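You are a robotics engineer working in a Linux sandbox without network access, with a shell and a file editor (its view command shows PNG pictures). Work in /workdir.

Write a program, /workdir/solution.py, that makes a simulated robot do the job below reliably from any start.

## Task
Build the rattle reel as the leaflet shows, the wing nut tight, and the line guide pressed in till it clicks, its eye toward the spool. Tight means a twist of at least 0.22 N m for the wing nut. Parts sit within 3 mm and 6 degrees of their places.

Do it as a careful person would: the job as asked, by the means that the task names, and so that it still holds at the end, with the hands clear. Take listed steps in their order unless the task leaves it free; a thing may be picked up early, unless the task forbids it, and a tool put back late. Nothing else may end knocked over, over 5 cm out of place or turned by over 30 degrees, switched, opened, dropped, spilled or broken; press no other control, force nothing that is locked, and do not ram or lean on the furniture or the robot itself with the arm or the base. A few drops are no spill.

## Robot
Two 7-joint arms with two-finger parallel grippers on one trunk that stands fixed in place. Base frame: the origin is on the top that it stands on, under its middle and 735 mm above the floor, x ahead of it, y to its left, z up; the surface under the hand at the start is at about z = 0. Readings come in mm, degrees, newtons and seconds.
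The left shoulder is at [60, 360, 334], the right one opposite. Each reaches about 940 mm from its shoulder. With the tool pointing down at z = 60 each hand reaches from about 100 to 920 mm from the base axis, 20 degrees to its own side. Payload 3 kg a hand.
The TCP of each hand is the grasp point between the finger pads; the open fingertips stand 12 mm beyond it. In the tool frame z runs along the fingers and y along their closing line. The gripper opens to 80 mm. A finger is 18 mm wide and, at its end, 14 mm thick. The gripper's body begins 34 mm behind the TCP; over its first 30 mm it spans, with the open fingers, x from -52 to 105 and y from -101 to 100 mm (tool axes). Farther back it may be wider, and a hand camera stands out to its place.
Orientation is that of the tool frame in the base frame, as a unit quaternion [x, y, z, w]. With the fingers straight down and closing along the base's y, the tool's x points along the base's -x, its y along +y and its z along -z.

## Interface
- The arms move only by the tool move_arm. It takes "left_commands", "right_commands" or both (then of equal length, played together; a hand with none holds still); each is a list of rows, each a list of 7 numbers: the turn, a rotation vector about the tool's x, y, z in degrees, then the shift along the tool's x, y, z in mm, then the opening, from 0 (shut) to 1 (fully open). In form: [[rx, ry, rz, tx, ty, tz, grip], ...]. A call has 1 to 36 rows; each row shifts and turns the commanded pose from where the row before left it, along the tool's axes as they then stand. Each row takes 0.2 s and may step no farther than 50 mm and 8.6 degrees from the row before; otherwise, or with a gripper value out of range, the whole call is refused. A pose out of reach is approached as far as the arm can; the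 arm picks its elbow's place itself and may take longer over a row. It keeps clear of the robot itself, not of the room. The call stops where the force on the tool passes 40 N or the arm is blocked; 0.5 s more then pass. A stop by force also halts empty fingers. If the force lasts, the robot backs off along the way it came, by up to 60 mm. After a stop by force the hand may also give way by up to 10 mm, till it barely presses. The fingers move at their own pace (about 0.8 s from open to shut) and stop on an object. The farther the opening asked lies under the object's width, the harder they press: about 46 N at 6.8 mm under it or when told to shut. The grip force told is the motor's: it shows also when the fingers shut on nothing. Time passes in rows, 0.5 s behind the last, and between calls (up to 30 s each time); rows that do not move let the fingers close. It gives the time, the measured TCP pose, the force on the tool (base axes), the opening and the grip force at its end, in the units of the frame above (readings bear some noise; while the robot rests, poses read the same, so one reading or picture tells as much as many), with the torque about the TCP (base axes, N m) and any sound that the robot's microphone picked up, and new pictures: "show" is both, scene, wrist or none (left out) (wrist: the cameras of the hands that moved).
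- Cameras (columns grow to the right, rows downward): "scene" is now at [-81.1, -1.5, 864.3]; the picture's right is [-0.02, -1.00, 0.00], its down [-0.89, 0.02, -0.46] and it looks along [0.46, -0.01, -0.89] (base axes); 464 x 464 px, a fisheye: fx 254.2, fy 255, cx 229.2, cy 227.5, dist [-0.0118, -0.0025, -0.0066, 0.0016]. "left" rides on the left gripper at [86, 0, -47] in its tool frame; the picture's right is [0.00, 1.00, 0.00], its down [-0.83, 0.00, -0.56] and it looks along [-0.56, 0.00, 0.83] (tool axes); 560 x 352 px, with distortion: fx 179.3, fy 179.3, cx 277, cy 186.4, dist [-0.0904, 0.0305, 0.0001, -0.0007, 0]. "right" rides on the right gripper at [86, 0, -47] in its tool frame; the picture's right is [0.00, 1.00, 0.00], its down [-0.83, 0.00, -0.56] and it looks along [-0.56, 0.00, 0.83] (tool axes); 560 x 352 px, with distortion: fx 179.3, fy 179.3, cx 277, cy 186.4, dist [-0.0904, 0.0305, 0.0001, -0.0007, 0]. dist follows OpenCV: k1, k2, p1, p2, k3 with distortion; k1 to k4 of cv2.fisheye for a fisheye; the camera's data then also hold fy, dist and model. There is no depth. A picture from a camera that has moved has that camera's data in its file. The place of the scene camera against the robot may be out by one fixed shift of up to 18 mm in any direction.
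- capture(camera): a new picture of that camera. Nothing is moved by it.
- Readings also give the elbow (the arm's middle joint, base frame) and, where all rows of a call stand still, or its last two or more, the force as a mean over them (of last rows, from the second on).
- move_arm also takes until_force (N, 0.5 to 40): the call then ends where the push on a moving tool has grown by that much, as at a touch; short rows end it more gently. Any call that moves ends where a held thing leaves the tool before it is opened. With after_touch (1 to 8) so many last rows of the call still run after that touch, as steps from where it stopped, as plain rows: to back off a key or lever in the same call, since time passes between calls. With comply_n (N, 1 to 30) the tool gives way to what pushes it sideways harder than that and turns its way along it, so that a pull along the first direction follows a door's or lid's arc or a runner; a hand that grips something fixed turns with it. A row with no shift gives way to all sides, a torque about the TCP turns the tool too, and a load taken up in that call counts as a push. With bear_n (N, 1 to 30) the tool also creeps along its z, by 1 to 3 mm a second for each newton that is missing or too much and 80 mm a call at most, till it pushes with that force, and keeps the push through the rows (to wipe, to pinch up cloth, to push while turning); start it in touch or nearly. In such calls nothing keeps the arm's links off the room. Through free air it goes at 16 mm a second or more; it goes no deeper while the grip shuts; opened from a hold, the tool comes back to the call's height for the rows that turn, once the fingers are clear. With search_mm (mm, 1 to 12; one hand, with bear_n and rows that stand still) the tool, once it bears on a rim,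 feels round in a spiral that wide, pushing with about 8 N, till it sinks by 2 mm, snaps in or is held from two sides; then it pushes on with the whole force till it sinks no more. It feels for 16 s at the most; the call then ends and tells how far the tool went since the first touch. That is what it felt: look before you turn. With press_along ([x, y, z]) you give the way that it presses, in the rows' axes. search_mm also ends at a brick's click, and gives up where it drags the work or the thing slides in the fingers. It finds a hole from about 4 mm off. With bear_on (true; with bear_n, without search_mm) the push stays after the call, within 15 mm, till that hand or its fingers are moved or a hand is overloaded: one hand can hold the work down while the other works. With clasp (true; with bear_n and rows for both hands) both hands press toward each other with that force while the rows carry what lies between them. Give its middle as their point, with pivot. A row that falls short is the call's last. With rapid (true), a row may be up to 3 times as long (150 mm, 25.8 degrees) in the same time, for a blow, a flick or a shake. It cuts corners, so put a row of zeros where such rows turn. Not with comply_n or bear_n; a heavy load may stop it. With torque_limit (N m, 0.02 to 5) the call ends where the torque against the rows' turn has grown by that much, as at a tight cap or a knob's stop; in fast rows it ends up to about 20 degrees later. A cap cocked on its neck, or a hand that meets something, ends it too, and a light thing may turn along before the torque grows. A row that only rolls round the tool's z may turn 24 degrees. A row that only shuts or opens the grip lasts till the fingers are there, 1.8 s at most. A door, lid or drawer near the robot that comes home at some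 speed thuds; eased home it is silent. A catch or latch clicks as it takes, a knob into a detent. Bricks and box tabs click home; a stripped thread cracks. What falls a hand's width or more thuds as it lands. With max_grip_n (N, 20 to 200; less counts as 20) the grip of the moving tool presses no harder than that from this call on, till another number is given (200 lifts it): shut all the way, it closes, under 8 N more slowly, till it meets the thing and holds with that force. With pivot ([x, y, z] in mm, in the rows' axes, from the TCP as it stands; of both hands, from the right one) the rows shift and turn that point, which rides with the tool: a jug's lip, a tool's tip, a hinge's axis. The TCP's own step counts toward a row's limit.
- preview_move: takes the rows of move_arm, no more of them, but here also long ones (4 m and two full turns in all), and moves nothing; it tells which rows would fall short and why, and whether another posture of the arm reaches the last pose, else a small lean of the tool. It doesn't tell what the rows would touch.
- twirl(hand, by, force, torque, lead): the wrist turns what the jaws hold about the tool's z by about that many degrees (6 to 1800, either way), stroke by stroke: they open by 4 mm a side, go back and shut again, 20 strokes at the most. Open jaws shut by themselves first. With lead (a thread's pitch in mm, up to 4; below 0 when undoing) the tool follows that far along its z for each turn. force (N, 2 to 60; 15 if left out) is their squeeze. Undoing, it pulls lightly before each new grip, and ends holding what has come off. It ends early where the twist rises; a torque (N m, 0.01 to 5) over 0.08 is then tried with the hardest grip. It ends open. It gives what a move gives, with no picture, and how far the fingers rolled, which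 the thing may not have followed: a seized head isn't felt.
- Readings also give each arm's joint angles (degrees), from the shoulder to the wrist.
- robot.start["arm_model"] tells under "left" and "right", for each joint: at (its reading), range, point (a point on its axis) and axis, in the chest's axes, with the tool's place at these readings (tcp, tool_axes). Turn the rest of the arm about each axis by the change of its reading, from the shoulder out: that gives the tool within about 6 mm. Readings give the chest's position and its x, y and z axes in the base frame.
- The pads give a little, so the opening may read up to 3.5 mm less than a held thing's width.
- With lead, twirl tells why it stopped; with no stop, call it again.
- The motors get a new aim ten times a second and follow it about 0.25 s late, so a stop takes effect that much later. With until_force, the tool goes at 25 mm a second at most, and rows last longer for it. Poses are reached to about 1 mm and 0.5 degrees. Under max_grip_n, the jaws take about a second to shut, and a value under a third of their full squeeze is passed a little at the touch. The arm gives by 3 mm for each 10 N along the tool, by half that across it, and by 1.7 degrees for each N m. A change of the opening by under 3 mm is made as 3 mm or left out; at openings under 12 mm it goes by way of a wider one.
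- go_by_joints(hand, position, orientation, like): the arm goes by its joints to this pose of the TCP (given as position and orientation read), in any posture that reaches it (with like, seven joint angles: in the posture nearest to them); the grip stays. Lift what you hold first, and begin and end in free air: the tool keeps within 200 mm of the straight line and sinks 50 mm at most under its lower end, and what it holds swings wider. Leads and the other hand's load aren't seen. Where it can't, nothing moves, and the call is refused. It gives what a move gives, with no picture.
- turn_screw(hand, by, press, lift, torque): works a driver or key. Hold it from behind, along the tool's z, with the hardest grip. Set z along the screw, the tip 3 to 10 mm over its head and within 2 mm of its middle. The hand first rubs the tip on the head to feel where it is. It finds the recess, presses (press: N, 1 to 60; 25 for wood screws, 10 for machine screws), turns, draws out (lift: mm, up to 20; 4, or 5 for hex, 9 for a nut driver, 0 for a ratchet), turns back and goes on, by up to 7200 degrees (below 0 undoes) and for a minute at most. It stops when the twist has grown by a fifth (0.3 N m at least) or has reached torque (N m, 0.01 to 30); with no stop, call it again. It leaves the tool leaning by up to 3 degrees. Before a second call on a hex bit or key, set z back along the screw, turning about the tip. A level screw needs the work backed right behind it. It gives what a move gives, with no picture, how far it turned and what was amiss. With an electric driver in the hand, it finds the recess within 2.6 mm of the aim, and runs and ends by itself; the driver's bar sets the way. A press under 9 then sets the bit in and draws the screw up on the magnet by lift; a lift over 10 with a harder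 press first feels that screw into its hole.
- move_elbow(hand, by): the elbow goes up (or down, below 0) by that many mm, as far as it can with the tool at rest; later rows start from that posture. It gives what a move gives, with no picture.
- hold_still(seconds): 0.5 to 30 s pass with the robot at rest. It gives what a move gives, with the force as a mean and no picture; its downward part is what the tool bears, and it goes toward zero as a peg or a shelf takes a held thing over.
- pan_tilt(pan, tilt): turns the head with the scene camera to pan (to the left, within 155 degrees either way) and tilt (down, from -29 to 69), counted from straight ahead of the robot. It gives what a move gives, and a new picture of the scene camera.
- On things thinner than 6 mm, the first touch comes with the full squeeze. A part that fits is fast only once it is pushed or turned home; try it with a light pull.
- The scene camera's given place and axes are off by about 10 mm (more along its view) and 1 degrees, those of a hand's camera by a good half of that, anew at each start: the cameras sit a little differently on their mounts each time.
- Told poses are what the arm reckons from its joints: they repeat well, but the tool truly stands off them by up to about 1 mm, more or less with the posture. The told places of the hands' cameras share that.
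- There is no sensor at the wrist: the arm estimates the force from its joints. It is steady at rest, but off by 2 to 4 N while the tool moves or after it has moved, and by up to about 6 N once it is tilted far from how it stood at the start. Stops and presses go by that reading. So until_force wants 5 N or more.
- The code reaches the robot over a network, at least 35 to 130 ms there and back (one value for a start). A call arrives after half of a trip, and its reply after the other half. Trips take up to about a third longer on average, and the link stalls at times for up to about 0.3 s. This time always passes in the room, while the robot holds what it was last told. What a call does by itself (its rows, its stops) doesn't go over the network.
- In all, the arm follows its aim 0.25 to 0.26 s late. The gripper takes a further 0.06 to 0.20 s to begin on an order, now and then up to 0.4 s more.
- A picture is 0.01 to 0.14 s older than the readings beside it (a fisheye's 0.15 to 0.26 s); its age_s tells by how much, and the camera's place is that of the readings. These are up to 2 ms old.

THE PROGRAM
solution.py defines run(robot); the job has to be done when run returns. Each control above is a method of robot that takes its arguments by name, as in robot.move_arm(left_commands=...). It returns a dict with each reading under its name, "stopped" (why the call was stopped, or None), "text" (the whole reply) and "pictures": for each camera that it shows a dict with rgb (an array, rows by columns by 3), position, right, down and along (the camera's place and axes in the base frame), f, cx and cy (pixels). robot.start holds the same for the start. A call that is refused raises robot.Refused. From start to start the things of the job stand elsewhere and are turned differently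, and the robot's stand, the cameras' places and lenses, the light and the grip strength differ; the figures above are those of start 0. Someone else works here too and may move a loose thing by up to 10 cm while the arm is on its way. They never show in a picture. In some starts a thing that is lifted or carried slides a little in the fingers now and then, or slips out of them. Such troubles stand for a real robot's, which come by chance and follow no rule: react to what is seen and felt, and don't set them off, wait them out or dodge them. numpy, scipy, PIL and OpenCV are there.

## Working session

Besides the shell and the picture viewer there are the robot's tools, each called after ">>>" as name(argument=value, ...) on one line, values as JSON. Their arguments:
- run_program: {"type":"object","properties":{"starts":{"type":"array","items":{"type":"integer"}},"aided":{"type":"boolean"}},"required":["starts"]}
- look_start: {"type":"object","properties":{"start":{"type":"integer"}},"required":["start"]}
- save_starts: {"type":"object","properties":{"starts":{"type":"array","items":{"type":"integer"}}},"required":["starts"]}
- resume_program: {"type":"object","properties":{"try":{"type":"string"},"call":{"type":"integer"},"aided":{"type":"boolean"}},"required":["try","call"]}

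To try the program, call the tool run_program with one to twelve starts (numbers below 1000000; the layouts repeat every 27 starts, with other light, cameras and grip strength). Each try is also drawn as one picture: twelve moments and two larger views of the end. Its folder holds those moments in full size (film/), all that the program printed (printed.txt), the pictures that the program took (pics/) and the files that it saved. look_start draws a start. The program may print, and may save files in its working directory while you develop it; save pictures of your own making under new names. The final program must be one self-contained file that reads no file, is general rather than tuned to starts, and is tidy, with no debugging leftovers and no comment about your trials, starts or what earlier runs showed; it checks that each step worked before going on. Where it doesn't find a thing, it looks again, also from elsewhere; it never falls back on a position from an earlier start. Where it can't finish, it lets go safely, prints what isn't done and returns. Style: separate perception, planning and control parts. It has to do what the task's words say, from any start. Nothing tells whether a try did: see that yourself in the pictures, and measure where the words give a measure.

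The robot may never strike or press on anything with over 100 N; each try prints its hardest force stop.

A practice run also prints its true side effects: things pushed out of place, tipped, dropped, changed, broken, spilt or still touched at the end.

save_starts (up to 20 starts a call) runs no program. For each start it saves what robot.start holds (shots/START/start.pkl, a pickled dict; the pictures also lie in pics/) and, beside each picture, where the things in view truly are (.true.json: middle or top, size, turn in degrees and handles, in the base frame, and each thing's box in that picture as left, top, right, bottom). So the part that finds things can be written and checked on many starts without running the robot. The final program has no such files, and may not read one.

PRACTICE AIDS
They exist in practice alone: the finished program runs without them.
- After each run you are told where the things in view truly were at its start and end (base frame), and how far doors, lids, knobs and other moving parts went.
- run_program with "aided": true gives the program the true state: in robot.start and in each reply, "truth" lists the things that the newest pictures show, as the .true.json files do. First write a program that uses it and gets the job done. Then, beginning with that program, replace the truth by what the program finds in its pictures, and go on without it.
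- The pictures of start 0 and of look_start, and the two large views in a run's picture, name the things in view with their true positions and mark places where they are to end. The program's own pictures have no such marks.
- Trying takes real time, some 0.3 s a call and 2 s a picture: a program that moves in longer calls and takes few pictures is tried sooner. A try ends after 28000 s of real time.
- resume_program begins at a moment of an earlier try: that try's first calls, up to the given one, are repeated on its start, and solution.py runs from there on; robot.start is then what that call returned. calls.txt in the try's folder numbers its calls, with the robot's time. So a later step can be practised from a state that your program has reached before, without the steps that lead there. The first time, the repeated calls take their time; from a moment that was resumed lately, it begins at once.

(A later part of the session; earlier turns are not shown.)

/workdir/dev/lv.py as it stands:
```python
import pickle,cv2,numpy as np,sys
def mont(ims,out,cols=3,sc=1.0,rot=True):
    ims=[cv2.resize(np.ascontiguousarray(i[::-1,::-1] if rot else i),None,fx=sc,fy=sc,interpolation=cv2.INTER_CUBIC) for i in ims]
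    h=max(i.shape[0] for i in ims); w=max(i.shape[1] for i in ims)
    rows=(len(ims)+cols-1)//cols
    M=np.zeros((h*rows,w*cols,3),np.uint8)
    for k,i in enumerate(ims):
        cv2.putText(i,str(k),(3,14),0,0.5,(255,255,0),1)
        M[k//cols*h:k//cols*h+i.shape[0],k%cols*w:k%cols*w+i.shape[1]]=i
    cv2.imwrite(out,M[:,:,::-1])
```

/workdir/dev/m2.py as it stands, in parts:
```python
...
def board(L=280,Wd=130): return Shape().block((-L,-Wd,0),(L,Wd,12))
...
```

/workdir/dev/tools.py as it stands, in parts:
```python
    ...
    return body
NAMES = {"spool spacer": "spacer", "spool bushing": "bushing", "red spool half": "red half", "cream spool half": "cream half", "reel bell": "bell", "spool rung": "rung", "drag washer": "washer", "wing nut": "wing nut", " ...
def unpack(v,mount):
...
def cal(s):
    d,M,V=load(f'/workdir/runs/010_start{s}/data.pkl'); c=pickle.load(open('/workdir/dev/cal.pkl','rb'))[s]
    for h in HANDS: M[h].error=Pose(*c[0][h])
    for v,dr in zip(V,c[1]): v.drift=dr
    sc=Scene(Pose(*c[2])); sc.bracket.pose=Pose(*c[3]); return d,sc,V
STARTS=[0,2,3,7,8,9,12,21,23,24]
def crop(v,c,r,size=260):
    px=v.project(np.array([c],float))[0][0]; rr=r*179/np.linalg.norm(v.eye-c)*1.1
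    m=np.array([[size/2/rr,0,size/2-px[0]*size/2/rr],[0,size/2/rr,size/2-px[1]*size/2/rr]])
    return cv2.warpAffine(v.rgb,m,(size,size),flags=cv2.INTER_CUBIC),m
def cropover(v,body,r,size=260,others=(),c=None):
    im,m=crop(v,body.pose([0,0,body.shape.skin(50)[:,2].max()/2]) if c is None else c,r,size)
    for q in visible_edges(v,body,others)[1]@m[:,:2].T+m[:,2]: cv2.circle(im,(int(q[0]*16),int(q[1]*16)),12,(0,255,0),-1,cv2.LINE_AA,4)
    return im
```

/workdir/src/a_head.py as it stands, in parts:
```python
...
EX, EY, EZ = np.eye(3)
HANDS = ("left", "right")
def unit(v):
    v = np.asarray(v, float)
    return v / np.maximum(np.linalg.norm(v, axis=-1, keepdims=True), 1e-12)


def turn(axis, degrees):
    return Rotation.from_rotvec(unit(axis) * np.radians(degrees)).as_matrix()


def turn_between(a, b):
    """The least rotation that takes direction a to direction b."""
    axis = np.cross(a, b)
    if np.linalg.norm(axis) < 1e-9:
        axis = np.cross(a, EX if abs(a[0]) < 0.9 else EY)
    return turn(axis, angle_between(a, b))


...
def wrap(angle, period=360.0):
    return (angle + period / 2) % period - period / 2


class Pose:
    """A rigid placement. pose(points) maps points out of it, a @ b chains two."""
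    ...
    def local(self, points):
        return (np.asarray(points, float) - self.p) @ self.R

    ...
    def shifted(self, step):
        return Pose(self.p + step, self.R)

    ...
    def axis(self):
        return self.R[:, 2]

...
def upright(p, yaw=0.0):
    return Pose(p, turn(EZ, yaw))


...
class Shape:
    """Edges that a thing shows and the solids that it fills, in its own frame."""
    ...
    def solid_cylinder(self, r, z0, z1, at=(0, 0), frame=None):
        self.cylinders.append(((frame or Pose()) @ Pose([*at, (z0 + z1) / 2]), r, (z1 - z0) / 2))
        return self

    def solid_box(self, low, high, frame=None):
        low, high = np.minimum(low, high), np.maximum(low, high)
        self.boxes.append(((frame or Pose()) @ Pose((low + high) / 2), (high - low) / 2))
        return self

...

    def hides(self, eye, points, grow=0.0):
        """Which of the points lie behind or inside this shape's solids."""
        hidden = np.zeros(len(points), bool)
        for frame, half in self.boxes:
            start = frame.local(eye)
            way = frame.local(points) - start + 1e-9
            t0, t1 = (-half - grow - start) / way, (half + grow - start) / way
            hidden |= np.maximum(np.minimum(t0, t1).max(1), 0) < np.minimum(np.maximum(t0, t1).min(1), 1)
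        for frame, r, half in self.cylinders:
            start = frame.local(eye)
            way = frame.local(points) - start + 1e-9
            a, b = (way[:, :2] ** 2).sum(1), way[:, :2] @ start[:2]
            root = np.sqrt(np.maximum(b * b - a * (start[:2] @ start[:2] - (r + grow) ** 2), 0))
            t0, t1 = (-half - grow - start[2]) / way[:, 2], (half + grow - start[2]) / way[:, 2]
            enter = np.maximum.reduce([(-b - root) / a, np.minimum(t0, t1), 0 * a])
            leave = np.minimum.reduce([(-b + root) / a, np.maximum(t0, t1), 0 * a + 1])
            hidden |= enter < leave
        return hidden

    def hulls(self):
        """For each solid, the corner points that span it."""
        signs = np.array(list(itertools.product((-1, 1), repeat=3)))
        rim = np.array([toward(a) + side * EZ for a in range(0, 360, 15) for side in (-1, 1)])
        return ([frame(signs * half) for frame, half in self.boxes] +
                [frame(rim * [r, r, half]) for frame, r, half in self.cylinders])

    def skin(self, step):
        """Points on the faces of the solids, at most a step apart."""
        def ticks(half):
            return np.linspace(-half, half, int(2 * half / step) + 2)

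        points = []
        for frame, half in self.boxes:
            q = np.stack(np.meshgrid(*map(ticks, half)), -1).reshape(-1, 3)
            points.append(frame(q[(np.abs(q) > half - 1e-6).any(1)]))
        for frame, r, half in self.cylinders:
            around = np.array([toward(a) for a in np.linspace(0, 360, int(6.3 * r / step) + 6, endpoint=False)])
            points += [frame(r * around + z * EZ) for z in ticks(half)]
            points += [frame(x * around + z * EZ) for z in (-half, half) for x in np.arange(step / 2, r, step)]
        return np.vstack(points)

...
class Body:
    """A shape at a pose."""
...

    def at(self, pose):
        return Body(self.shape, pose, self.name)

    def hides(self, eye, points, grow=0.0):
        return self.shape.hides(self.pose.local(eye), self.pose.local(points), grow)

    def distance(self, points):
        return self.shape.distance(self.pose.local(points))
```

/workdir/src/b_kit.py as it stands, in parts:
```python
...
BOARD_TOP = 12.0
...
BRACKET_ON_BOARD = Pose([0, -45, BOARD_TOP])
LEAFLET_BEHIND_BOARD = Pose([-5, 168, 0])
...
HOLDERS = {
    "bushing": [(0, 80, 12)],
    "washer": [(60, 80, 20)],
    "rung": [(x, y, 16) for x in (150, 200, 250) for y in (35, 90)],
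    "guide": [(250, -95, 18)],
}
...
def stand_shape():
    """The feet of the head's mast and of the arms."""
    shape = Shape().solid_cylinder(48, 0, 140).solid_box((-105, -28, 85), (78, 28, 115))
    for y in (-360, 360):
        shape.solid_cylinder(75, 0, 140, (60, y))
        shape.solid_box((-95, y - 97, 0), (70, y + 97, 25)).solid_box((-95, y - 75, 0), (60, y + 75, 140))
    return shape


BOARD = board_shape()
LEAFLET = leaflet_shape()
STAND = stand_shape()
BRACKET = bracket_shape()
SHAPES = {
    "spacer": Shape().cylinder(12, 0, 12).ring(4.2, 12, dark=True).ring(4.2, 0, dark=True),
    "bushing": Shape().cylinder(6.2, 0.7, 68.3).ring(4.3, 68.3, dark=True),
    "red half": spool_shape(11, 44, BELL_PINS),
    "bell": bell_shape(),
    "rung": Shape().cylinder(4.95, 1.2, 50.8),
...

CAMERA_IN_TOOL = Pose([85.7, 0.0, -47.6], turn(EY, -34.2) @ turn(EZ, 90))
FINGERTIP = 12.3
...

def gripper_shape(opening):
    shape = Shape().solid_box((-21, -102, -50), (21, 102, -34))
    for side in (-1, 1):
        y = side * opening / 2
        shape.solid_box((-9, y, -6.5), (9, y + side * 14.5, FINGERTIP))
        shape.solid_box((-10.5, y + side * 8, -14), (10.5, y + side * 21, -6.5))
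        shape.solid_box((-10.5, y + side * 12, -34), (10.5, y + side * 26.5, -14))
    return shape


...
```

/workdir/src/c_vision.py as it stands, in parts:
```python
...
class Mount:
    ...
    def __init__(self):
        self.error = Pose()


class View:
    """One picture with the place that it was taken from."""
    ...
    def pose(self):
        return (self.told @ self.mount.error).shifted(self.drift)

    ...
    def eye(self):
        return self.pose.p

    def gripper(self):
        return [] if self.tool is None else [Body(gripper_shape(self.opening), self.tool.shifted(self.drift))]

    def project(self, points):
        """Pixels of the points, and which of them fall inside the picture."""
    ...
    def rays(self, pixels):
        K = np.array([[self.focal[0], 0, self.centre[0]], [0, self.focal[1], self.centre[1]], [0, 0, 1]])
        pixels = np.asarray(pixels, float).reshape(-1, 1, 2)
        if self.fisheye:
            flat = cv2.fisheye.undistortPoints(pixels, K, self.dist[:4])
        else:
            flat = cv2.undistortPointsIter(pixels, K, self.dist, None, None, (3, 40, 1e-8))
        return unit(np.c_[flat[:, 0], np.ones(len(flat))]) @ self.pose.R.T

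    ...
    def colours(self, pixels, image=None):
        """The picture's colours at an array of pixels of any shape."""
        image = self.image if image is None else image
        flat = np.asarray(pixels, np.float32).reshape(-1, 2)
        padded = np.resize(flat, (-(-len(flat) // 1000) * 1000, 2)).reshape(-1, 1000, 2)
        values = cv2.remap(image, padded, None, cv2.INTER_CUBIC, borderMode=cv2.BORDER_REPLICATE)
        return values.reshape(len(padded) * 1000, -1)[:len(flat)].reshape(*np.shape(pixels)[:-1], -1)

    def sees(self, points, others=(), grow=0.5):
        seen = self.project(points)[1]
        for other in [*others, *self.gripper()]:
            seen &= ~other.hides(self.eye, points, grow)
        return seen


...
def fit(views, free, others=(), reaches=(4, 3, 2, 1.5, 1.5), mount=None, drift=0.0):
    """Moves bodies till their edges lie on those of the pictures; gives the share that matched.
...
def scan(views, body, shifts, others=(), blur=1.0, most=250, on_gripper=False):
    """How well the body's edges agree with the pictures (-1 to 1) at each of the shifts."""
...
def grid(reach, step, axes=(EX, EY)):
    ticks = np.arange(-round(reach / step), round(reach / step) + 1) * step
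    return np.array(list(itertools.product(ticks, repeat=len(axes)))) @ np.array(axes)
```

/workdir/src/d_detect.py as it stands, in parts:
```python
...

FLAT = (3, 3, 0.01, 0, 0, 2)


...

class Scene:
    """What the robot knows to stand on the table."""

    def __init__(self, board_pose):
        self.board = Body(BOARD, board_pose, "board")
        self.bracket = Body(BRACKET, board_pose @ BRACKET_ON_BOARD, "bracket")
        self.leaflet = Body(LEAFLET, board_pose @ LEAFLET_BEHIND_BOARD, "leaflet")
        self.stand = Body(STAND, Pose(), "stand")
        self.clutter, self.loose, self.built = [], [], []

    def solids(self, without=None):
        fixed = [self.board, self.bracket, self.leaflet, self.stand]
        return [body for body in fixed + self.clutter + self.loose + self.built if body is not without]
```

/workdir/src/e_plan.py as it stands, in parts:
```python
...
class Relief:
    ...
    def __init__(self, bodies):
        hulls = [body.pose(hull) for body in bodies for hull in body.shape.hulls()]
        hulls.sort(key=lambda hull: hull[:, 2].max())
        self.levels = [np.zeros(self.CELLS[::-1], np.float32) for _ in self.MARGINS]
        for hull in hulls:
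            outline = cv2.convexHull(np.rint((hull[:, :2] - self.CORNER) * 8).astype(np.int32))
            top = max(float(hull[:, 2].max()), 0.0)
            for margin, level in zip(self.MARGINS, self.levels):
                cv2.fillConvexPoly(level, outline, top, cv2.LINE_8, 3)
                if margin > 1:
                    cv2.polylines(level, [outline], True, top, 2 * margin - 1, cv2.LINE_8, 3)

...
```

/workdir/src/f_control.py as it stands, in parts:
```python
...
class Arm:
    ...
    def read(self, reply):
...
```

View /workdir/pics/m.png

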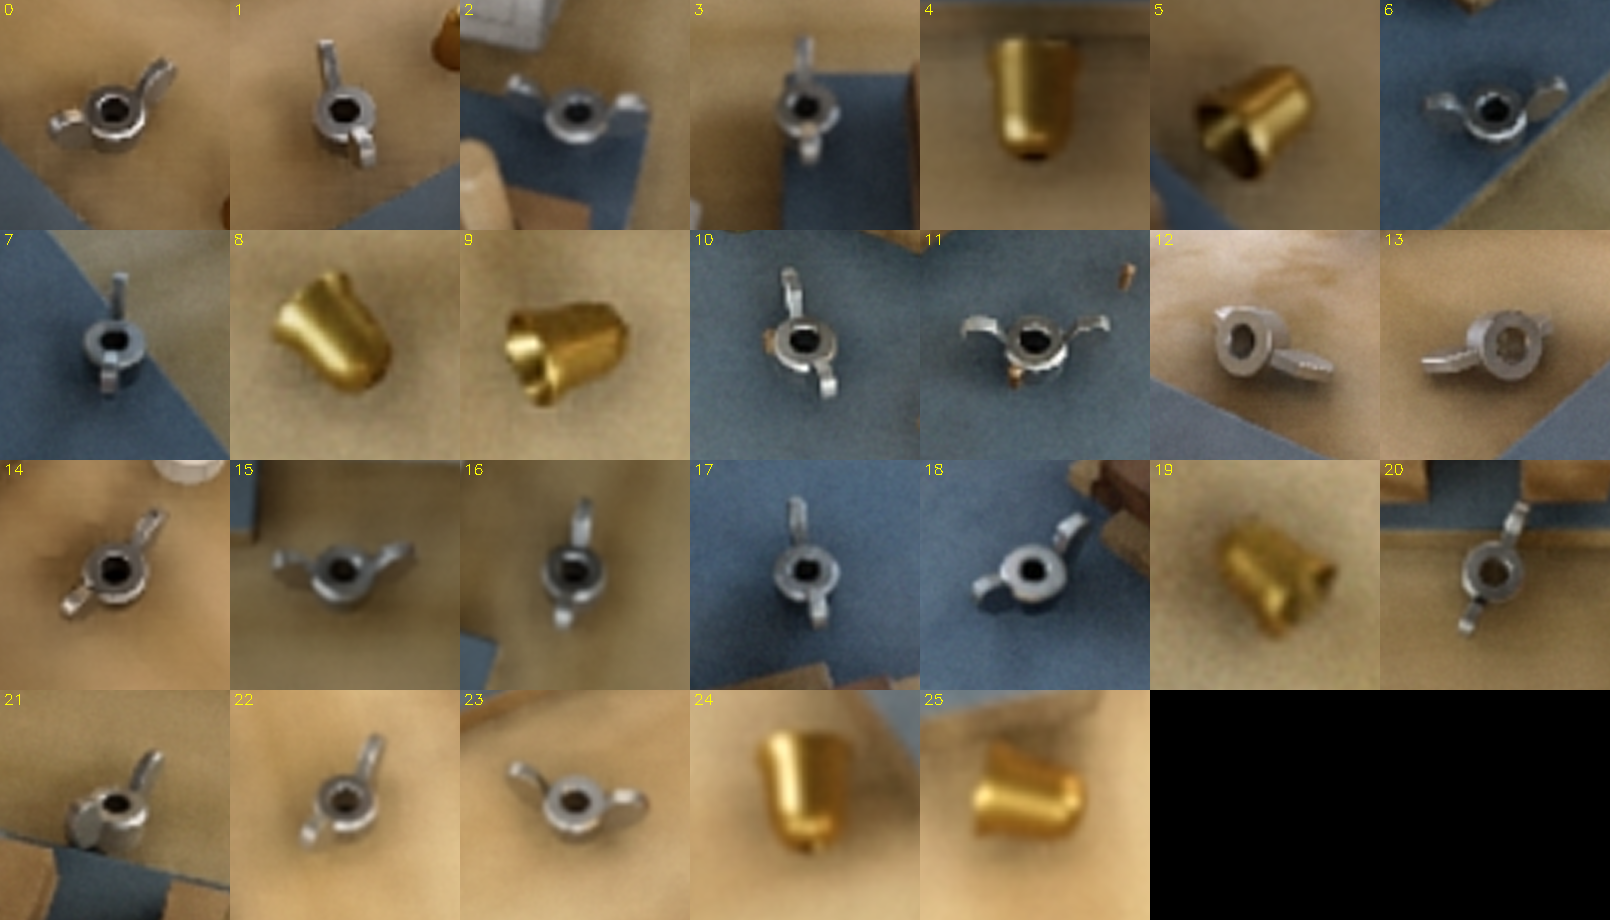

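```bash
cd /workdir/dev; cat >> tools.py <<'E'
def true_bodies(d):
    out=[]
    for t in d['truth']:
        if t['name'] in NAMES:
            n=NAMES[t['name']]; b=Body(SHAPES[n],upright([*t['centre'][:2],t['centre'][2]-t['size'][2]/2],t['yaw']),n); b.t=t
            if t['tilt']<3: b.pose.p[2]=t['foot_top_z'][0]
            out.append(b)
    return out
E
cat > t.py <<'E'
from tools import *
import matplotlib; matplotlib.use('Agg'); import matplotlib.pyplot as plt
R={}
rng=np.random.default_rng(0)
for s in STARTS:
    d,sc,V=cal(s); B=true_bodies(d); allb=sc.solids()+B
    for h in HANDS:
        acc={}
        for v in V:
            if v.meta['hand']!=h or v.meta['kind']!='survey': continue
            L=np.log(v.image+6)
            P=np.c_[rng.uniform(-340,350,1500),rng.uniform(-260,160,1500),np.zeros(1500)]
            on=(abs(P[:,0])<275)&(abs(P[:,1])<135)&(P[:,1]>-110); off=(abs(P[:,0])>285)|(abs(P[:,1])>145)
            P[:,2]=np.where(on,13.5,1.5); P=sc.board.pose(P); ok=v.sees(P,allb,1)
            for n,m in(('board',on),('table',off)): acc.setdefault(n,[]).append(v.colours(v.project(P[ok&m])[0],L))
            for b in B:
                if b.t['tilt']>3: continue
                hh=b.t['size'][2]; r={'red half':45,'cream half':45,'washer':11,'wing nut':7,'spacer':10,'bell':5}.get(b.name,3)
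                a=rng.uniform(0,6.3,40); Q=b.pose(np.c_[np.cos(a)*r*.8,np.sin(a)*r*.8,np.full(40,min(hh*.6,10) if r>5 else hh*.6)])
                ok=v.sees(Q,[x for x in allb if x is not b],1)
                if ok.any(): acc.setdefault(b.name,[]).append(v.colours(v.project(Q[ok])[0],L))
        ref=np.median(np.vstack(acc['board']),0); tab=np.median(np.vstack(acc['table']),0)-ref
        print(s,h[0],np.exp(ref).round(),tab,end=' | ' if h=='left' else '\n')
        for n,x in acc.items(): R.setdefault(n,[]).append(np.vstack(x)-ref)
fig,ax=plt.subplots(1,2,figsize=(17,9))
for n,x in R.items():
    x=np.vstack(x); x=x[rng.permutation(len(x))[:700]]; f=np.c_[x[:,0]-x[:,1],x[:,2]-x[:,1],x[:,1]]
    print(n,np.median(f,0),1.48*np.median(abs(f-np.median(f,0)),0))
    ax[0].plot(f[:,0],f[:,1],'.',ms=3,label=n); ax[1].plot(f[:,2],f[:,1],'.',ms=3)
ax[0].legend(markerscale=5); ax[0].set_xlim(-1,2); plt.tight_layout(); plt.savefig('/workdir/pics/m.png',dpi=80)
E
python3 t.py
```

```text
Traceback (most recent call last):
  File "/workdir/dev/t.py", line 2, in <module>
    import matplotlib; matplotlib.use('Agg'); import matplotlib.pyplot as plt
    ^^^^^^^^^^^^^^^^^
ModuleNotFoundError: No module named 'matplotlib'
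```

View /workdir/pics/m.png

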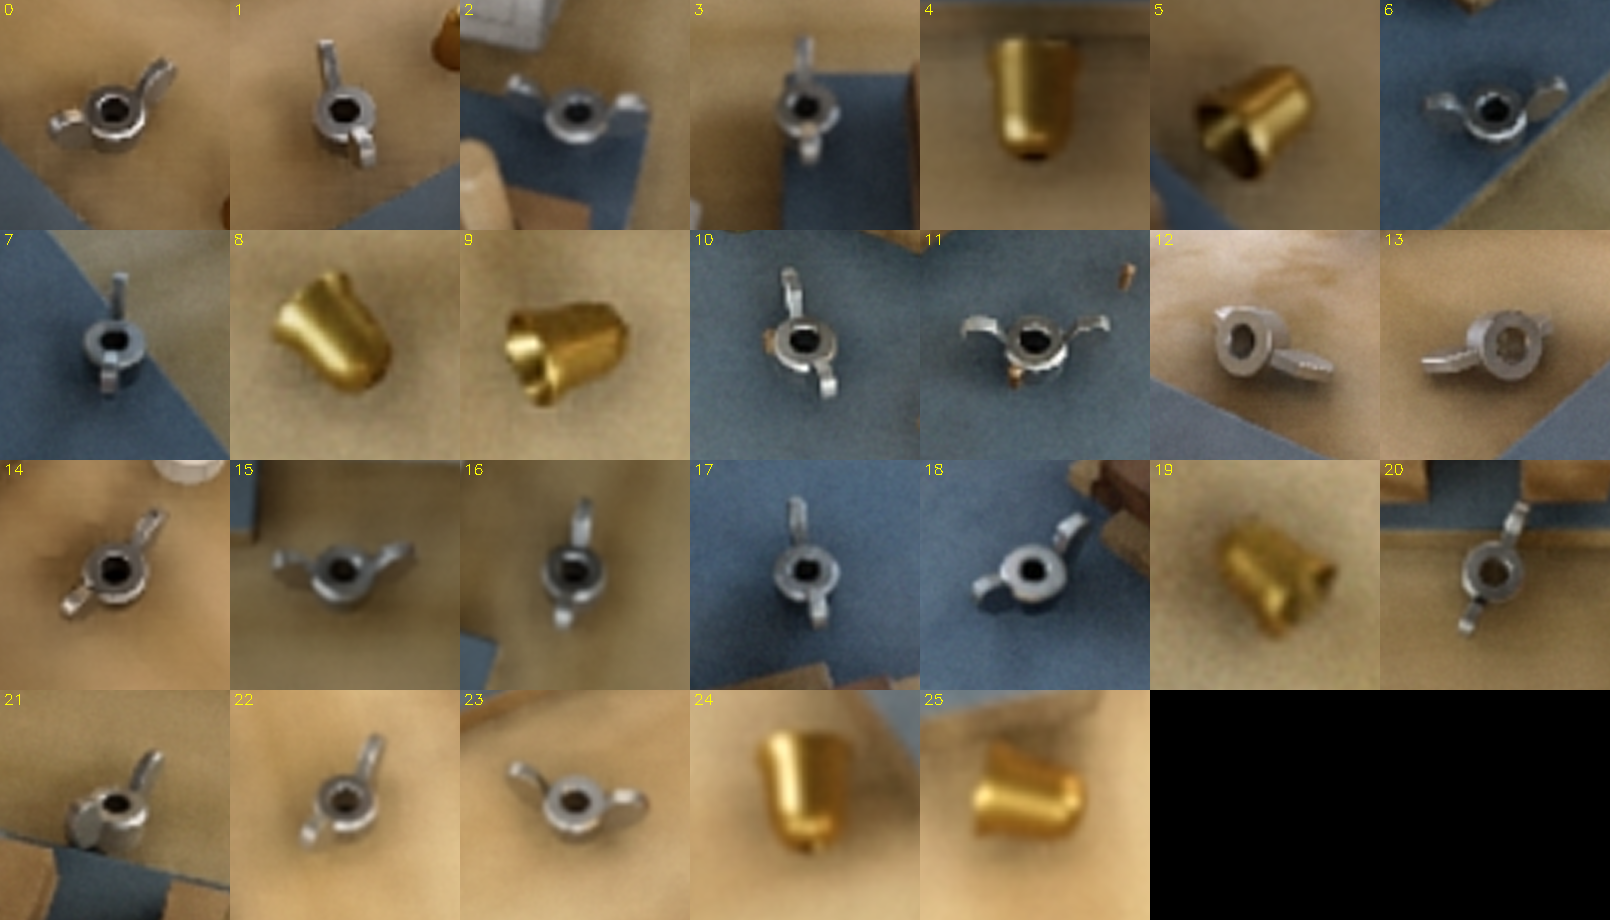

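```bash
cd /workdir/dev; python3 - <<'E'
s=open('t.py').read()
s=s.replace("import matplotlib; matplotlib.use('Agg'); import matplotlib.pyplot as plt\n","")
s=s[:s.index('fig,ax')]+'''im=np.full((700,1400,3),255,np.uint8)
cols=[(200,100,0),(0,160,220),(0,0,0),(0,0,255),(120,220,220),(0,120,120),(200,0,200),(0,200,0),(128,128,128),(255,0,0),(0,90,0)]
for k,(n,x) in enumerate(R.items()):
    x=np.vstack(x); x=x[rng.permutation(len(x))[:900]]; f=np.c_[x[:,0]-x[:,1],x[:,2]-x[:,1],x[:,1]]
    print(n,np.median(f,0),1.48*np.median(abs(f-np.median(f,0)),0))
    cv2.putText(im,n,(5,400+k*22),0,.6,cols[k],2)
    for a,b,g in f:
        cv2.circle(im,(int(200+a*280),int(60-b*330)),1,cols[k],-1); cv2.circle(im,(int(1100+g*200),int(60-b*330)),1,cols[k],-1)
cv2.imwrite('/workdir/pics/m.png',im)
'''
open('t.py','w').write(s)
E
python3 t.py
```

```text
0 l [ 80.  92. 102.] [ 0.67  0.39 -0.01] | 0 r [78. 86. 93.] [0.75 0.46 0.03]
2 l [ 85.  97. 109.] [ 0.67  0.38 -0.04] | 2 r [77. 86. 97.] [0.74 0.46 0.04]
3 l [62. 78. 91.] [0.73 0.42 0.02] | 3 r [71. 81. 92.] [0.77 0.48 0.08]
7 l [105. 122. 132.] [ 0.64  0.35 -0.02] | 7 r [ 83.  95. 100.] [0.74 0.47 0.09]
8 l [105. 117. 130.] [ 0.62  0.33 -0.03] | 8 r [ 98. 114. 128.] [0.68 0.4  0.02]
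9 l [ 76.  91. 100.] [ 0.64  0.34 -0.09] | 9 r [80. 85. 89.] [0.72 0.44 0.  ]
12 l [ 96. 114. 132.] [ 0.65  0.35 -0.03] | 12 r [66. 78. 86.] [0.77 0.48 0.07]
21 l [ 78.  95. 111.] [0.71 0.41 0.01] | 21 r [ 89. 104. 120.] [0.72 0.44 0.03]
23 l [ 83.  94. 103.] [0.68 0.39 0.  ] | 23 r [77. 87. 91.] [0.79 0.51 0.11]
24 l [106. 120. 131.] [ 0.62  0.33 -0.06] | 24 r [109. 118. 122.] [0.67 0.41 0.02]
board [-0. -0.  0.] [0.03 0.02 0.13]
table [ 0.29 -0.4   0.4 ] [0.03 0.07 0.16]
bushing [ 0.52 -0.45 -0.85] [0.09 0.15 0.13]
cream half [ 0.18 -0.21  0.66] [0.01 0.03 0.12]
rung [ 0.29 -0.41  0.44] [0.04 0.05 0.21]
washer [ 0.15 -0.09 -0.77] [0.03 0.03 0.12]
spacer [ 0.16 -0.16  0.7 ] [0.02 0.02 0.13]
bell [ 0.39 -0.87 -0.11] [0.08 0.24 0.36]
wing nut [ 0.16 -0.13  0.19] [0.02 0.03 0.29]
guide [-0.44 -0.55 -0.07] [0.08 0.07 0.15]
red half [ 0.95 -0.19 -0.44] [0.18 0.05 0.34]
```

View /workdir/pics/m.png

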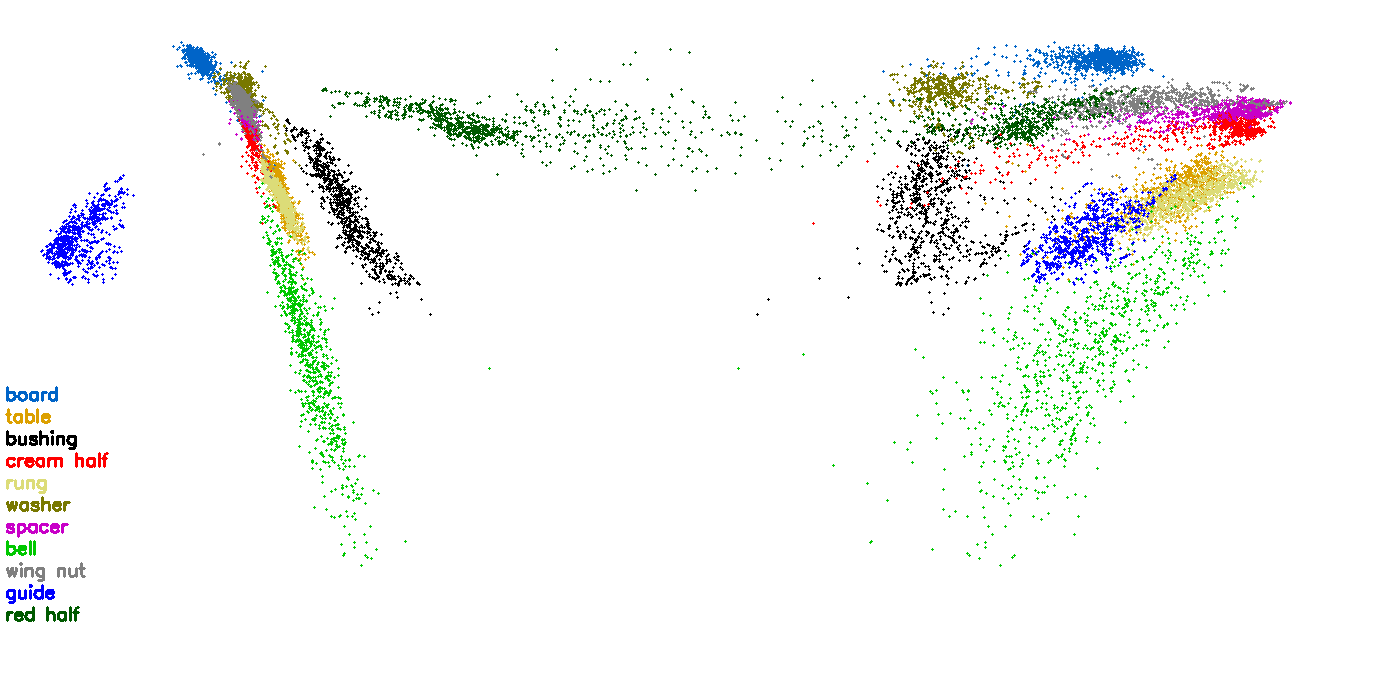

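```bash
cd /workdir; python3 - <<'E'
p='src/a_head.py'; s=open(p).read()
a=s.index("    def hides(self, eye, points, grow=0.0):\n        \"\"\"Which"); b=s.index("    def hulls(self):")
s=s[:a]+'''    @functools.cached_property
    def spheres(self):
        """Middles and radii of spheres round the solids, the boxes first."""
        return (np.array([solid[0].p for solid in self.boxes + self.cylinders]).reshape(-1, 3),
                np.array([np.linalg.norm(half) for _, half in self.boxes] +
                         [np.hypot(r, half) for _, r, half in self.cylinders]))

    def hides(self, eye, points, grow=0.0):
        """Which of the points lie behind or inside this shape's solids."""
        hidden = np.zeros(len(points), bool)
        middles, radii = self.spheres[0] - eye, self.spheres[1] + 2 * abs(grow)
        near = (middles ** 2).sum(1) - (unit(points - eye) @ middles.T) ** 2 < radii ** 2
        for k in np.flatnonzero(near.any(0)):
            frame, *size = (self.boxes + self.cylinders)[k]
            start = frame.local(eye)
            way = frame.local(points[near[:, k]]) - start + 1e-9
            t0, t1 = (-size[-1] - grow - start) / way, (size[-1] + grow - start) / way
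            enter, leave = np.minimum(t0, t1), np.maximum(t0, t1)
            if len(size) == 2:
                a, b = (way[:, :2] ** 2).sum(1), way[:, :2] @ start[:2]
                root = np.sqrt(np.maximum(b * b - a * (start[:2] @ start[:2] - (size[0] + grow) ** 2), 0))
                enter[:, :2], leave[:, :2] = ((-b - root) / a)[:, None], ((-b + root) / a)[:, None]
            hidden[near[:, k]] |= np.maximum(enter.max(1), 0) < np.minimum(leave.min(1), 1)
        return hidden

'''+s[b:]
s=s.replace('''    def hulls(self):
        """For each solid''','''    @functools.cached_property
    def hulls(self):
        """For each solid''')
s=s.replace('''    def skin(self, step):''','''    @functools.cached_property
    def corners(self):
        return np.vstack(self.hulls)

    @property
    def middle(self):
        return (self.corners.min(0) + self.corners.max(0)) / 2

    @property
    def radius(self):
        return np.linalg.norm(self.corners - self.middle, axis=1).max()

    def skin(self, step):''')
s=s.replace('''    def at(self, pose):
        return Body(self.shape, pose, self.name)
''','''    def at(self, pose):
        return Body(self.shape, pose, self.name)

    @property
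    def middle(self):
        return self.pose(self.shape.middle)

    @property
    def lowest(self):
        return self.pose(self.shape.corners)[:, 2].min()
''')
open(p,'w').write(s)
p='src/e_plan.py'; s=open(p).read()
s=s.replace("body.shape.hulls()","body.shape.hulls")
open(p,'w').write(s)

p='src/b_kit.py'; s=open(p).read()
s=s.replace('''CAMERA_IN_TOOL =''','''# How a part can come to rest other than on its foot: by how much it is then tipped over its x axis.
LYING = {"spacer": [90], "bushing": [90], "bell": [97], "rung": [90], "wing nut": [123, -123], "guide": [90]}
# The turn about its axis after which a part looks the same; round parts aren't listed.
PERIODS = {"red half": 120, "cream half": 60, "wing nut": 180, "guide": 180}

# Colours against the board's, as logarithms of red / green, blue / green and green: the usual one,
# and how it changes from shade to light.
COLOURS = {
    "board": ((0.0, 0.0, -0.05), (0.0, 0.0, 0.3)),
    "table": ((0.29, -0.42, 0.3), (-0.03, 0.09, 0.25)),
    "spacer": ((0.16, -0.16, 0.6), (0.0, 0.02, 0.2)),
    "bushing": ((0.52, -0.45, -0.8), (-0.09, 0.15, 0.1)),
    "red half": ((0.95, -0.2, -0.5), (-0.3, 0.04, 0.4)),
    "bell": ((0.39, -0.92, -0.12), (-0.07, 0.22, 0.3)),
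    "rung": ((0.29, -0.41, 0.42), (-0.03, 0.05, 0.2)),
    "cream half": ((0.18, -0.22, 0.55), (-0.01, 0.03, 0.2)),
    "washer": ((0.15, -0.09, -0.77), (0.0, 0.0, 0.12)),
    "wing nut": ((0.16, -0.14, 0.1), (0.0, 0.02, 0.35)),
    "guide": ((-0.4, -0.52, -0.07), (0.1, 0.08, 0.15)),
    "cloth": ((0.62, -0.62, 0.05), (-0.1, 0.12, 0.3)),
}

CAMERA_IN_TOOL =''')
open(p,'w').write(s)

p='src/c_vision.py'; s=open(p).read()
s=s.replace('''        self.error = Pose()
''','''        self.error = Pose()
        self.board_colour = np.zeros(3)
''')
s=s.replace('''    def sees(self, points''','''    @functools.cached_property
    def tones(self):
        red, green, blue = np.log(self.image + 6).transpose(2, 0, 1)
        return np.dstack([red - green, blue - green, green])

    def likeness(self, name):
        """Per pixel, 0 to 1: how much more it has this thing's colour than the board's or the table's."""
        def fitness(kind):
            usual, shading = COLOURS[kind]
            spread = np.diag([0.04, 0.045, 0.16]) ** 2 + np.outer(shading, shading)
            gap = self.tones - self.mount.board_colour - usual
            return np.exp(-0.5 * (gap @ np.linalg.inv(spread) * gap).sum(2))

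        if name not in self.fields:
            own = fitness(name)
            self.fields[name] = (own / (own + fitness("board") + fitness("table") + 0.003)).astype(np.float32)
        return self.fields[name]

    def sees(self, points''')
s=s.replace('''        seen = self.project(points)[1]
        for other in [*others, *self.gripper()]:
            seen &= ~other.hides(self.eye, points, grow)
        return seen''','''        seen = self.project(points)[1]
        for other in [*others, *self.gripper()]:
            seen[seen] = ~other.hides(self.eye, points[seen], grow)
        return seen''')
s=s.replace('''        pixels = np.asarray(pixels, float).reshape(-1, 1, 2)
''','''        pixels = np.array(pixels, float).reshape(-1, 1, 2)
''')
s=s.replace('''        values = cv2.remap(''','''        if not len(flat):
            return np.zeros((*np.shape(pixels)[:-1], image[0, 0].size))
        values = cv2.remap(''')
open(p,'w').write(s)
p='src/b_kit.py'; s=open(p).read()
s=s.replace('''def gripper_shape(opening):
    shape = Shape().solid_box((-21, -102, -50), (21, 102, -34))''','''@functools.lru_cache(maxsize=64)
def gripper_shape(opening):
    shape = Shape().solid_box((-23, -102, -60), (23, 102, -33))''')
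s=s.replace('''    """The feet of the head's mast and of the arms."""''','''    """The feet of the head's mast and of the arms."""''')
open(p,'w').write(s)

p='src/d_detect.py'; s=open(p).read()
a=s.index("class Scene:")
s=s[:a]+'''def learn_board_colour(views, scene):
    points = scene.board.pose(grid(130, 13, (2 * EX, EY)) + (BOARD_TOP + 1) * EZ)
    tones = [view.colours(view.project(points[view.sees(points, scene.solids())])[0], view.tones) for view in views]
    views[0].mount.board_colour = np.median(np.vstack(tones), axis=0)


def overlap(views, body, others):
    """How well the body's outline and the patch of its colour cover each other, 0 to 1."""
    common = either = 0.0
    for view in views:
        pixels, inside = view.project(body.pose(body.shape.corners))
        if inside.mean() > 0.5:
            low, high = pixels.min(0), pixels.max(0)
            ticks = [np.linspace(a - 0.15 * (b - a), b + 0.15 * (b - a), 36) for a, b in zip(low, high)]
            pixels = np.stack(np.meshgrid(*ticks), -1).reshape(-1, 2)
            rays, depth = view.rays(pixels), np.linalg.norm(body.middle - view.eye)
            depths = np.minimum(depth, (body.lowest + 3 - view.eye[2]) / np.minimum(rays[:, 2], -1e-3))
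            seen = view.sees(view.eye + rays * depths[:, None], others, 1.0)
            covered = body.hides(view.eye, view.eye + 2 * depth * rays[seen])
            like = view.colours(pixels[seen], view.likeness(body.name))[:, 0].clip(0, 1)
            common += (like * covered).sum()
            either += np.maximum(like, covered).sum()
    return common / max(either, 100.0)


def settle(views, body, others, sigmas, reach=0.0):
    """Lays the body on its picture from up to reach mm off; gives how well it agrees there, 0 to 1."""
    if reach:
        shifts = grid(reach, reach / 5)
        body.pose = body.pose.shifted(shifts[scan(views, body, shifts, others).argmax()])
    share = fit(views, [(body, sigmas, Pose(body.middle))], others, reaches=(4, 3, 2, 1.5))
    return (share + overlap(views, body, others)) / 2


def colour_peaks(views, name, scene, frame, half, most):
    """Places within the area round the frame where the part's colour stands on the table in all views."""
    step, shape = 3.0, SHAPES[name]
    xs, ys = np.meshgrid(np.arange(-half[0], half[0] + 1, step), np.arange(-half[1], half[1] + 1, step))
    points = frame(np.c_[xs.ravel(), ys.ravel(), np.zeros(xs.size)])
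    size = np.ptp(shape.corners, axis=0)
    points[:, 2] = scene.ground(points) + min(size.min() / 2, 8.0)
    total, count = np.zeros(xs.size), np.zeros(xs.size)
    for view in views:
        seen = view.sees(points, scene.solids() + [Body(MASTS, Pose())], 1.0)
        total[seen] += view.colours(view.project(points[seen])[0], view.likeness(name))[:, 0]
        count += seen
    colour = (total / (count + 0.3)).reshape(xs.shape)
    blur = np.median(size) / 4 / step
    merit = cv2.GaussianBlur(colour, (0, 0), blur) - cv2.GaussianBlur(colour, (0, 0), 4 * blur)
    peaks = np.flatnonzero((merit >= cv2.dilate(merit, np.ones((int(4 * blur) | 3,) * 2))) & (merit > 0.1))
    return points[peaks[np.argsort(-merit.ravel()[peaks])][:most]]


def stances(name, place, scene):
    """The ways in which the part may rest with its middle over the place: lists of poses, with sigmas."""
    shape = SHAPES[name]
    foot = shape.corners[shape.corners[:, 2] < 1.5] * [1, 1, 0]
    level = np.median(scene.ground(place + 0.4 * foot))
    slope = np.linalg.lstsq(np.c_[foot[:, :2], np.ones(len(foot))], scene.ground(place + foot), rcond=None)[0]

    def resting(R):
        body = Body(shape, Pose(place - R @ shape.middle, R))
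        return body.pose.shifted((level - body.lowest) * EZ)

    spins = [turn(EZ, yaw) for yaw in range(0, PERIODS.get(name, 1), 6 if "half" in name else 12)]
    yield [resting(R) for R in spins], (3, 3, 0.5, 0.7, 0.7, 6)
    if "half" in name and 0.03 < np.hypot(*slope[:2]) < 0.4:
        tipped = turn_between(EZ, unit([-slope[0], -slope[1], 1]))
        yield [Pose([*resting(tipped).p[:2], slope[2] + 1], tipped @ R) for R in spins], (4, 4, 3, 5, 5, 6)
    if name == "wing nut":
        yield [resting(turn(EZ, yaw) @ turn(EY, 20)) for yaw in range(0, 360, 15)], (3, 3, 2, 8, 8, 8)
    for tilt in LYING.get(name, [])[:1]:
        yield [resting(turn(EZ, yaw) @ turn(EX, tilt)) for yaw in range(0, 360, 15)], (3, 3, 0.5, 1, 1, 10)


def recognise(views, name, place, scene):
    """The likeliest pose of such a part at about this place: (agreement, body)."""
    others, found = scene.solids(), []
    middle = np.array([*place[:2], scene.ground(place[None])[0] + 10])
    views = sorted((view for view in views if view.sees(middle[None], others)[0]),
                   key=lambda view: np.linalg.norm(view.eye - middle))[:3]
    shifts = grid(*((12, 2.0) if "half" in name else (6, 1.2)))
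    for poses, sigmas in stances(name, place, scene):
        bodies = [Body(SHAPES[name], pose, name) for pose in poses]
        scores = np.array([scan(views, body, shifts, others, most=150) for body in bodies])
        for k in np.argsort(-scores.max(1))[:3]:
            bodies[k].pose = bodies[k].pose.shifted(shifts[scores[k].argmax()])
            found.append((settle(views, bodies[k], others, sigmas), bodies[k]))
    return max(found, key=lambda item: item[0])


class Scene:
    """What the robot knows to stand on the table."""

    AREA = (400, 300)

    def __init__(self, board_pose):
        self.board = Body(BOARD, board_pose, "board")
        self.bracket = Body(BRACKET, board_pose @ BRACKET_ON_BOARD, "bracket")
        self.leaflet = Body(LEAFLET, board_pose @ LEAFLET_BEHIND_BOARD, "leaflet")
        self.stand = Body(STAND, Pose(), "stand")
        self.clutter, self.loose, self.built = [], [], []

    def solids(self, without=None):
        fixed = [self.board, self.bracket, self.leaflet, self.stand]
        return [body for body in fixed + self.clutter + self.loose + self.built if body is not without]

    def ground(self, points):
        """The height of the broad, level top that lies under each point."""
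        heights = np.zeros(len(points))
        for body in [self.board, self.bracket, *(b for b in self.built if "half" in b.name)]:
            for frame, *size in body.shape.boxes + body.shape.cylinders:
                q = np.abs((body.pose @ frame).local(points))[:, :2]
                if len(size) == 2:
                    on = (np.hypot(*q.T) < size[0]) & (size[0] > 20)
                else:
                    on = (q < size[0][:2]).all(1) & (size[0][:2].min() > 10)
                heights[on] = np.maximum(heights[on], body.pose(frame.p)[2] + np.atleast_1d(size[-1])[-1])
        return heights

    def search(self, views, name, count=1, near=None, reach=130):
        """Looks for loose parts of this name, anywhere or near a place, and takes them into the scene."""
        frame, half = (self.board.pose, self.AREA) if near is None else (Pose(near), (reach, reach))
        found = [recognise(views, name, place, self) for place in colour_peaks(views, name, self, frame, half, count + 2)]
        taken = []
        for agreement, body in sorted(found, key=lambda item: -item[0]):
            body.agreement = agreement
            if agreement > FOUND and len(taken) < count and all(np.linalg.norm(body.middle - b.middle) > 12 for b in taken):
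                taken.append(body)
        self.rejected = [a for a, b in found if b not in taken]
        self.loose += taken
        return taken
'''
s=s.replace("FLAT = (3, 3, 0.01, 0, 0, 2)\n","FOUND = 0.3\n")
open(p,'w').write(s)
p='src/b_kit.py'; s=open(p).read()
s=s.replace('''STAND = stand_shape()
''','''STAND = stand_shape()
MASTS = Shape().solid_cylinder(35, 0, 900).solid_cylinder(75, 0, 400, (60, 360)).solid_cylinder(75, 0, 400, (60, -360))
''')
open(p,'w').write(s)
E
cd dev; cat > t_find.py <<'E'
from tools import *
import time
ims=[]
for s in ([int(a) for a in sys.argv[1:]] or STARTS):
    d,sc,V=cal(s); B=true_bodies(d); S=[v for v in V if v.meta['kind']=='survey']
    for h in HANDS: learn_board_colour([v for v in S if v.meta['hand']==h],sc)
    sc.loose=[Body(SHAPES[n],sc.board.pose@Pose(p),n) for n,ps in HOLDERS.items() for p in ps]
    t=time.time(); out=[]
    for n,c in (('red half',1),('cream half',1),('bell',3),('spacer',1),('wing nut',1)):
        F=sc.search(S,n,c)
        for b in F:
            tb=min([x for x in B if x.name==n],key=lambda x:np.linalg.norm(x.middle-b.middle))
            e=np.linalg.norm((b.middle-tb.t['centre'])[:2])
            out.append('%s %.2f e%.0f t%.0f/%.0f'%(n[:4],b.agreement,e,b.pose.tilt,tb.t['tilt'])+(' y%.0f'%wrap(b.pose.yaw-tb.pose.yaw,PERIODS[n]) if n in PERIODS else ''))
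        out.append('%s(%.2f)'%('MISSING' if len(F)<c else '',max(sc.rejected+[0])))
    print(s,'%.0fs'%(time.time()-t),' | '.join(out),flush=True)
E
python3 t_find.py
```

```text
0 12s red  0.79 e1 t10/10 y1 | (0.00) | crea 0.86 e1 t0/0 y0 | (0.24) | bell 0.68 e0 t0/0 | bell 0.66 e1 t0/0 | bell 0.54 e0 t0/0 | (0.26) | spac 0.72 e1 t0/0 | (0.59) | wing 0.69 e1 t13/0 y1 | (0.43)
2 12s red  0.83 e0 t0/0 y0 | (0.32) | crea 0.86 e1 t1/0 y0 | (0.42) | bell 0.65 e1 t0/0 | bell 0.63 e1 t96/97 | bell 0.49 e1 t1/0 | (0.27) | spac 0.83 e1 t0/0 | (0.47) | wing 0.54 e529 t14/0 y-5 | (0.51)
3 11s red  0.83 e1 t0/0 y-1 | (0.19) | crea 0.84 e0 t1/0 y-0 | (0.29) | bell 0.70 e1 t97/97 | bell 0.56 e0 t0/0 | bell 0.53 e1 t0/0 | (0.27) | spac 0.90 e0 t0/0 | (0.57) | wing 0.64 e0 t1/0 y-0 | (0.50)
7 13s red  0.78 e0 t9/9 y-0 | (0.30) | crea 0.88 e0 t0/0 y-0 | (0.34) | bell 0.71 e1 t97/97 | bell 0.65 e0 t0/0 | bell 0.60 e1 t0/0 | (0.25) | spac 0.79 e1 t1/0 | (0.60) | wing 0.71 e1 t0/0 y-0 | (0.49)
8 11s red  0.81 e0 t0/0 y0 | (0.38) | crea 0.87 e0 t0/0 y-0 | (0.26) | bell 0.83 e0 t0/0 | bell 0.78 e0 t0/0 | bell 0.56 e1 t0/0 | (0.25) | spac 0.86 e0 t1/0 | (0.65) | wing 0.66 e1 t123/123 y-0 | (0.46)
9 12s red  0.77 e1 t9/10 y1 | (0.14) | crea 0.81 e0 t0/0 y-0 | (0.33) | bell 0.76 e1 t0/0 | bell 0.69 e1 t0/0 | bell 0.63 e0 t0/0 | (0.28) | spac 0.80 e0 t0/180 | (0.53) | wing 0.65 e0 t0/0 y-1 | (0.44)
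12 12s red  0.80 e1 t1/0 y-0 | (0.24) | crea 0.87 e1 t9/8 y-1 | (0.34) | bell 0.60 e0 t0/0 | bell 0.49 e1 t0/0 | bell 0.48 e0 t0/0 | (0.25) | spac 0.85 e1 t0/0 | (0.43) | wing 0.55 e1 t0/0 y0 | (0.41)
21 10s red  0.80 e1 t1/0 y-0 | (0.20) | crea 0.85 e1 t0/0 y0 | (0.31) | bell 0.75 e0 t97/97 | bell 0.64 e1 t0/0 | bell 0.49 e1 t0/0 | (0.27) | spac 0.84 e1 t0/0 | (0.53) | wing 0.66 e287 t0/0 y2 | (0.62)
23 12s red  0.80 e1 t11/11 y-0 | (0.27) | crea 0.81 e2 t0/0 y0 | (0.19) | bell 0.58 e0 t0/0 | bell 0.54 e1 t0/0 | bell 0.47 e1 t0/0 | (0.28) | spac 0.85 e1 t0/0 | (0.55) | wing 0.56 e2 t23/20 y5 | (0.42)
24 11s red  0.85 e0 t0/0 y-0 | (0.47) | crea 0.85 e1 t0/0 y0 | (0.25) | bell 0.52 e3 t97/97 | bell 0.50 e1 t0/0 | bell 0.46 e0 t0/0 | (0.23) | spac 0.82 e1 t0/0 | (0.56) | wing 0.60 e1 t11/0 y3 | (0.47)
```

```bash
cd /workdir/dev; cat > t.py <<'E'
from tools import *
ims=[]
for s in (2,21,8,24):
    d,sc,V=cal(s); B=true_bodies(d); S=[v for v in V if v.meta['kind']=='survey']
    for h in HANDS: learn_board_colour([v for v in S if v.meta['hand']==h],sc)
    sc.loose=[b for b in B if b.name!='wing nut']
    for pl in colour_peaks(S,'wing nut',sc,sc.board.pose,sc.AREA,3):
        a,b=recognise(S,'wing nut',pl,sc); v=min([v for v in S if v.sees(b.middle[None]+5*EZ,sc.solids())[0]],key=lambda v:np.linalg.norm(v.eye-b.middle))
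        print(s,sc.board.pose.local(pl).round(),'%.2f'%a,'%.2f'%overlap([v],b,sc.solids()))
        ims.append(cropover(v,b,35,200)); w=View.__new__(View); w.__dict__.update(v.__dict__); w.rgb=np.dstack([(v.likeness('wing nut')*255).astype(np.uint8)]*3); ims.append(crop(w,b.middle,35,200)[0])
mont(ims,'/workdir/pics/m.png',6,1,False)
E
python3 t.py
```

```text
2 [224. 174.   7.] 0.39 0.46
2 [263. 132.  20.] 0.50 0.57Traceback (most recent call last):
  File "/workdir/dev/t.py", line 8, in <module>
    a,b=recognise(S,'wing nut',pl,sc); v=min([v for v in S if v.sees(b.middle[None]+5*EZ,sc.solids())[0]],key=lambda v:np.linalg.norm(v.eye-b.middle))
                                         ~~~^^^^^^^^^^^^^^^^^^^^^^^^^^^^^^^^^^^^^^^^^^^^^^^^^^^^^^^^^^^^^^^^^^^^^^^^^^^^^^^^^^^^^^^^^^^^^^^^^^^^^^^^^^
ValueError: min() iterable argument is empty
```

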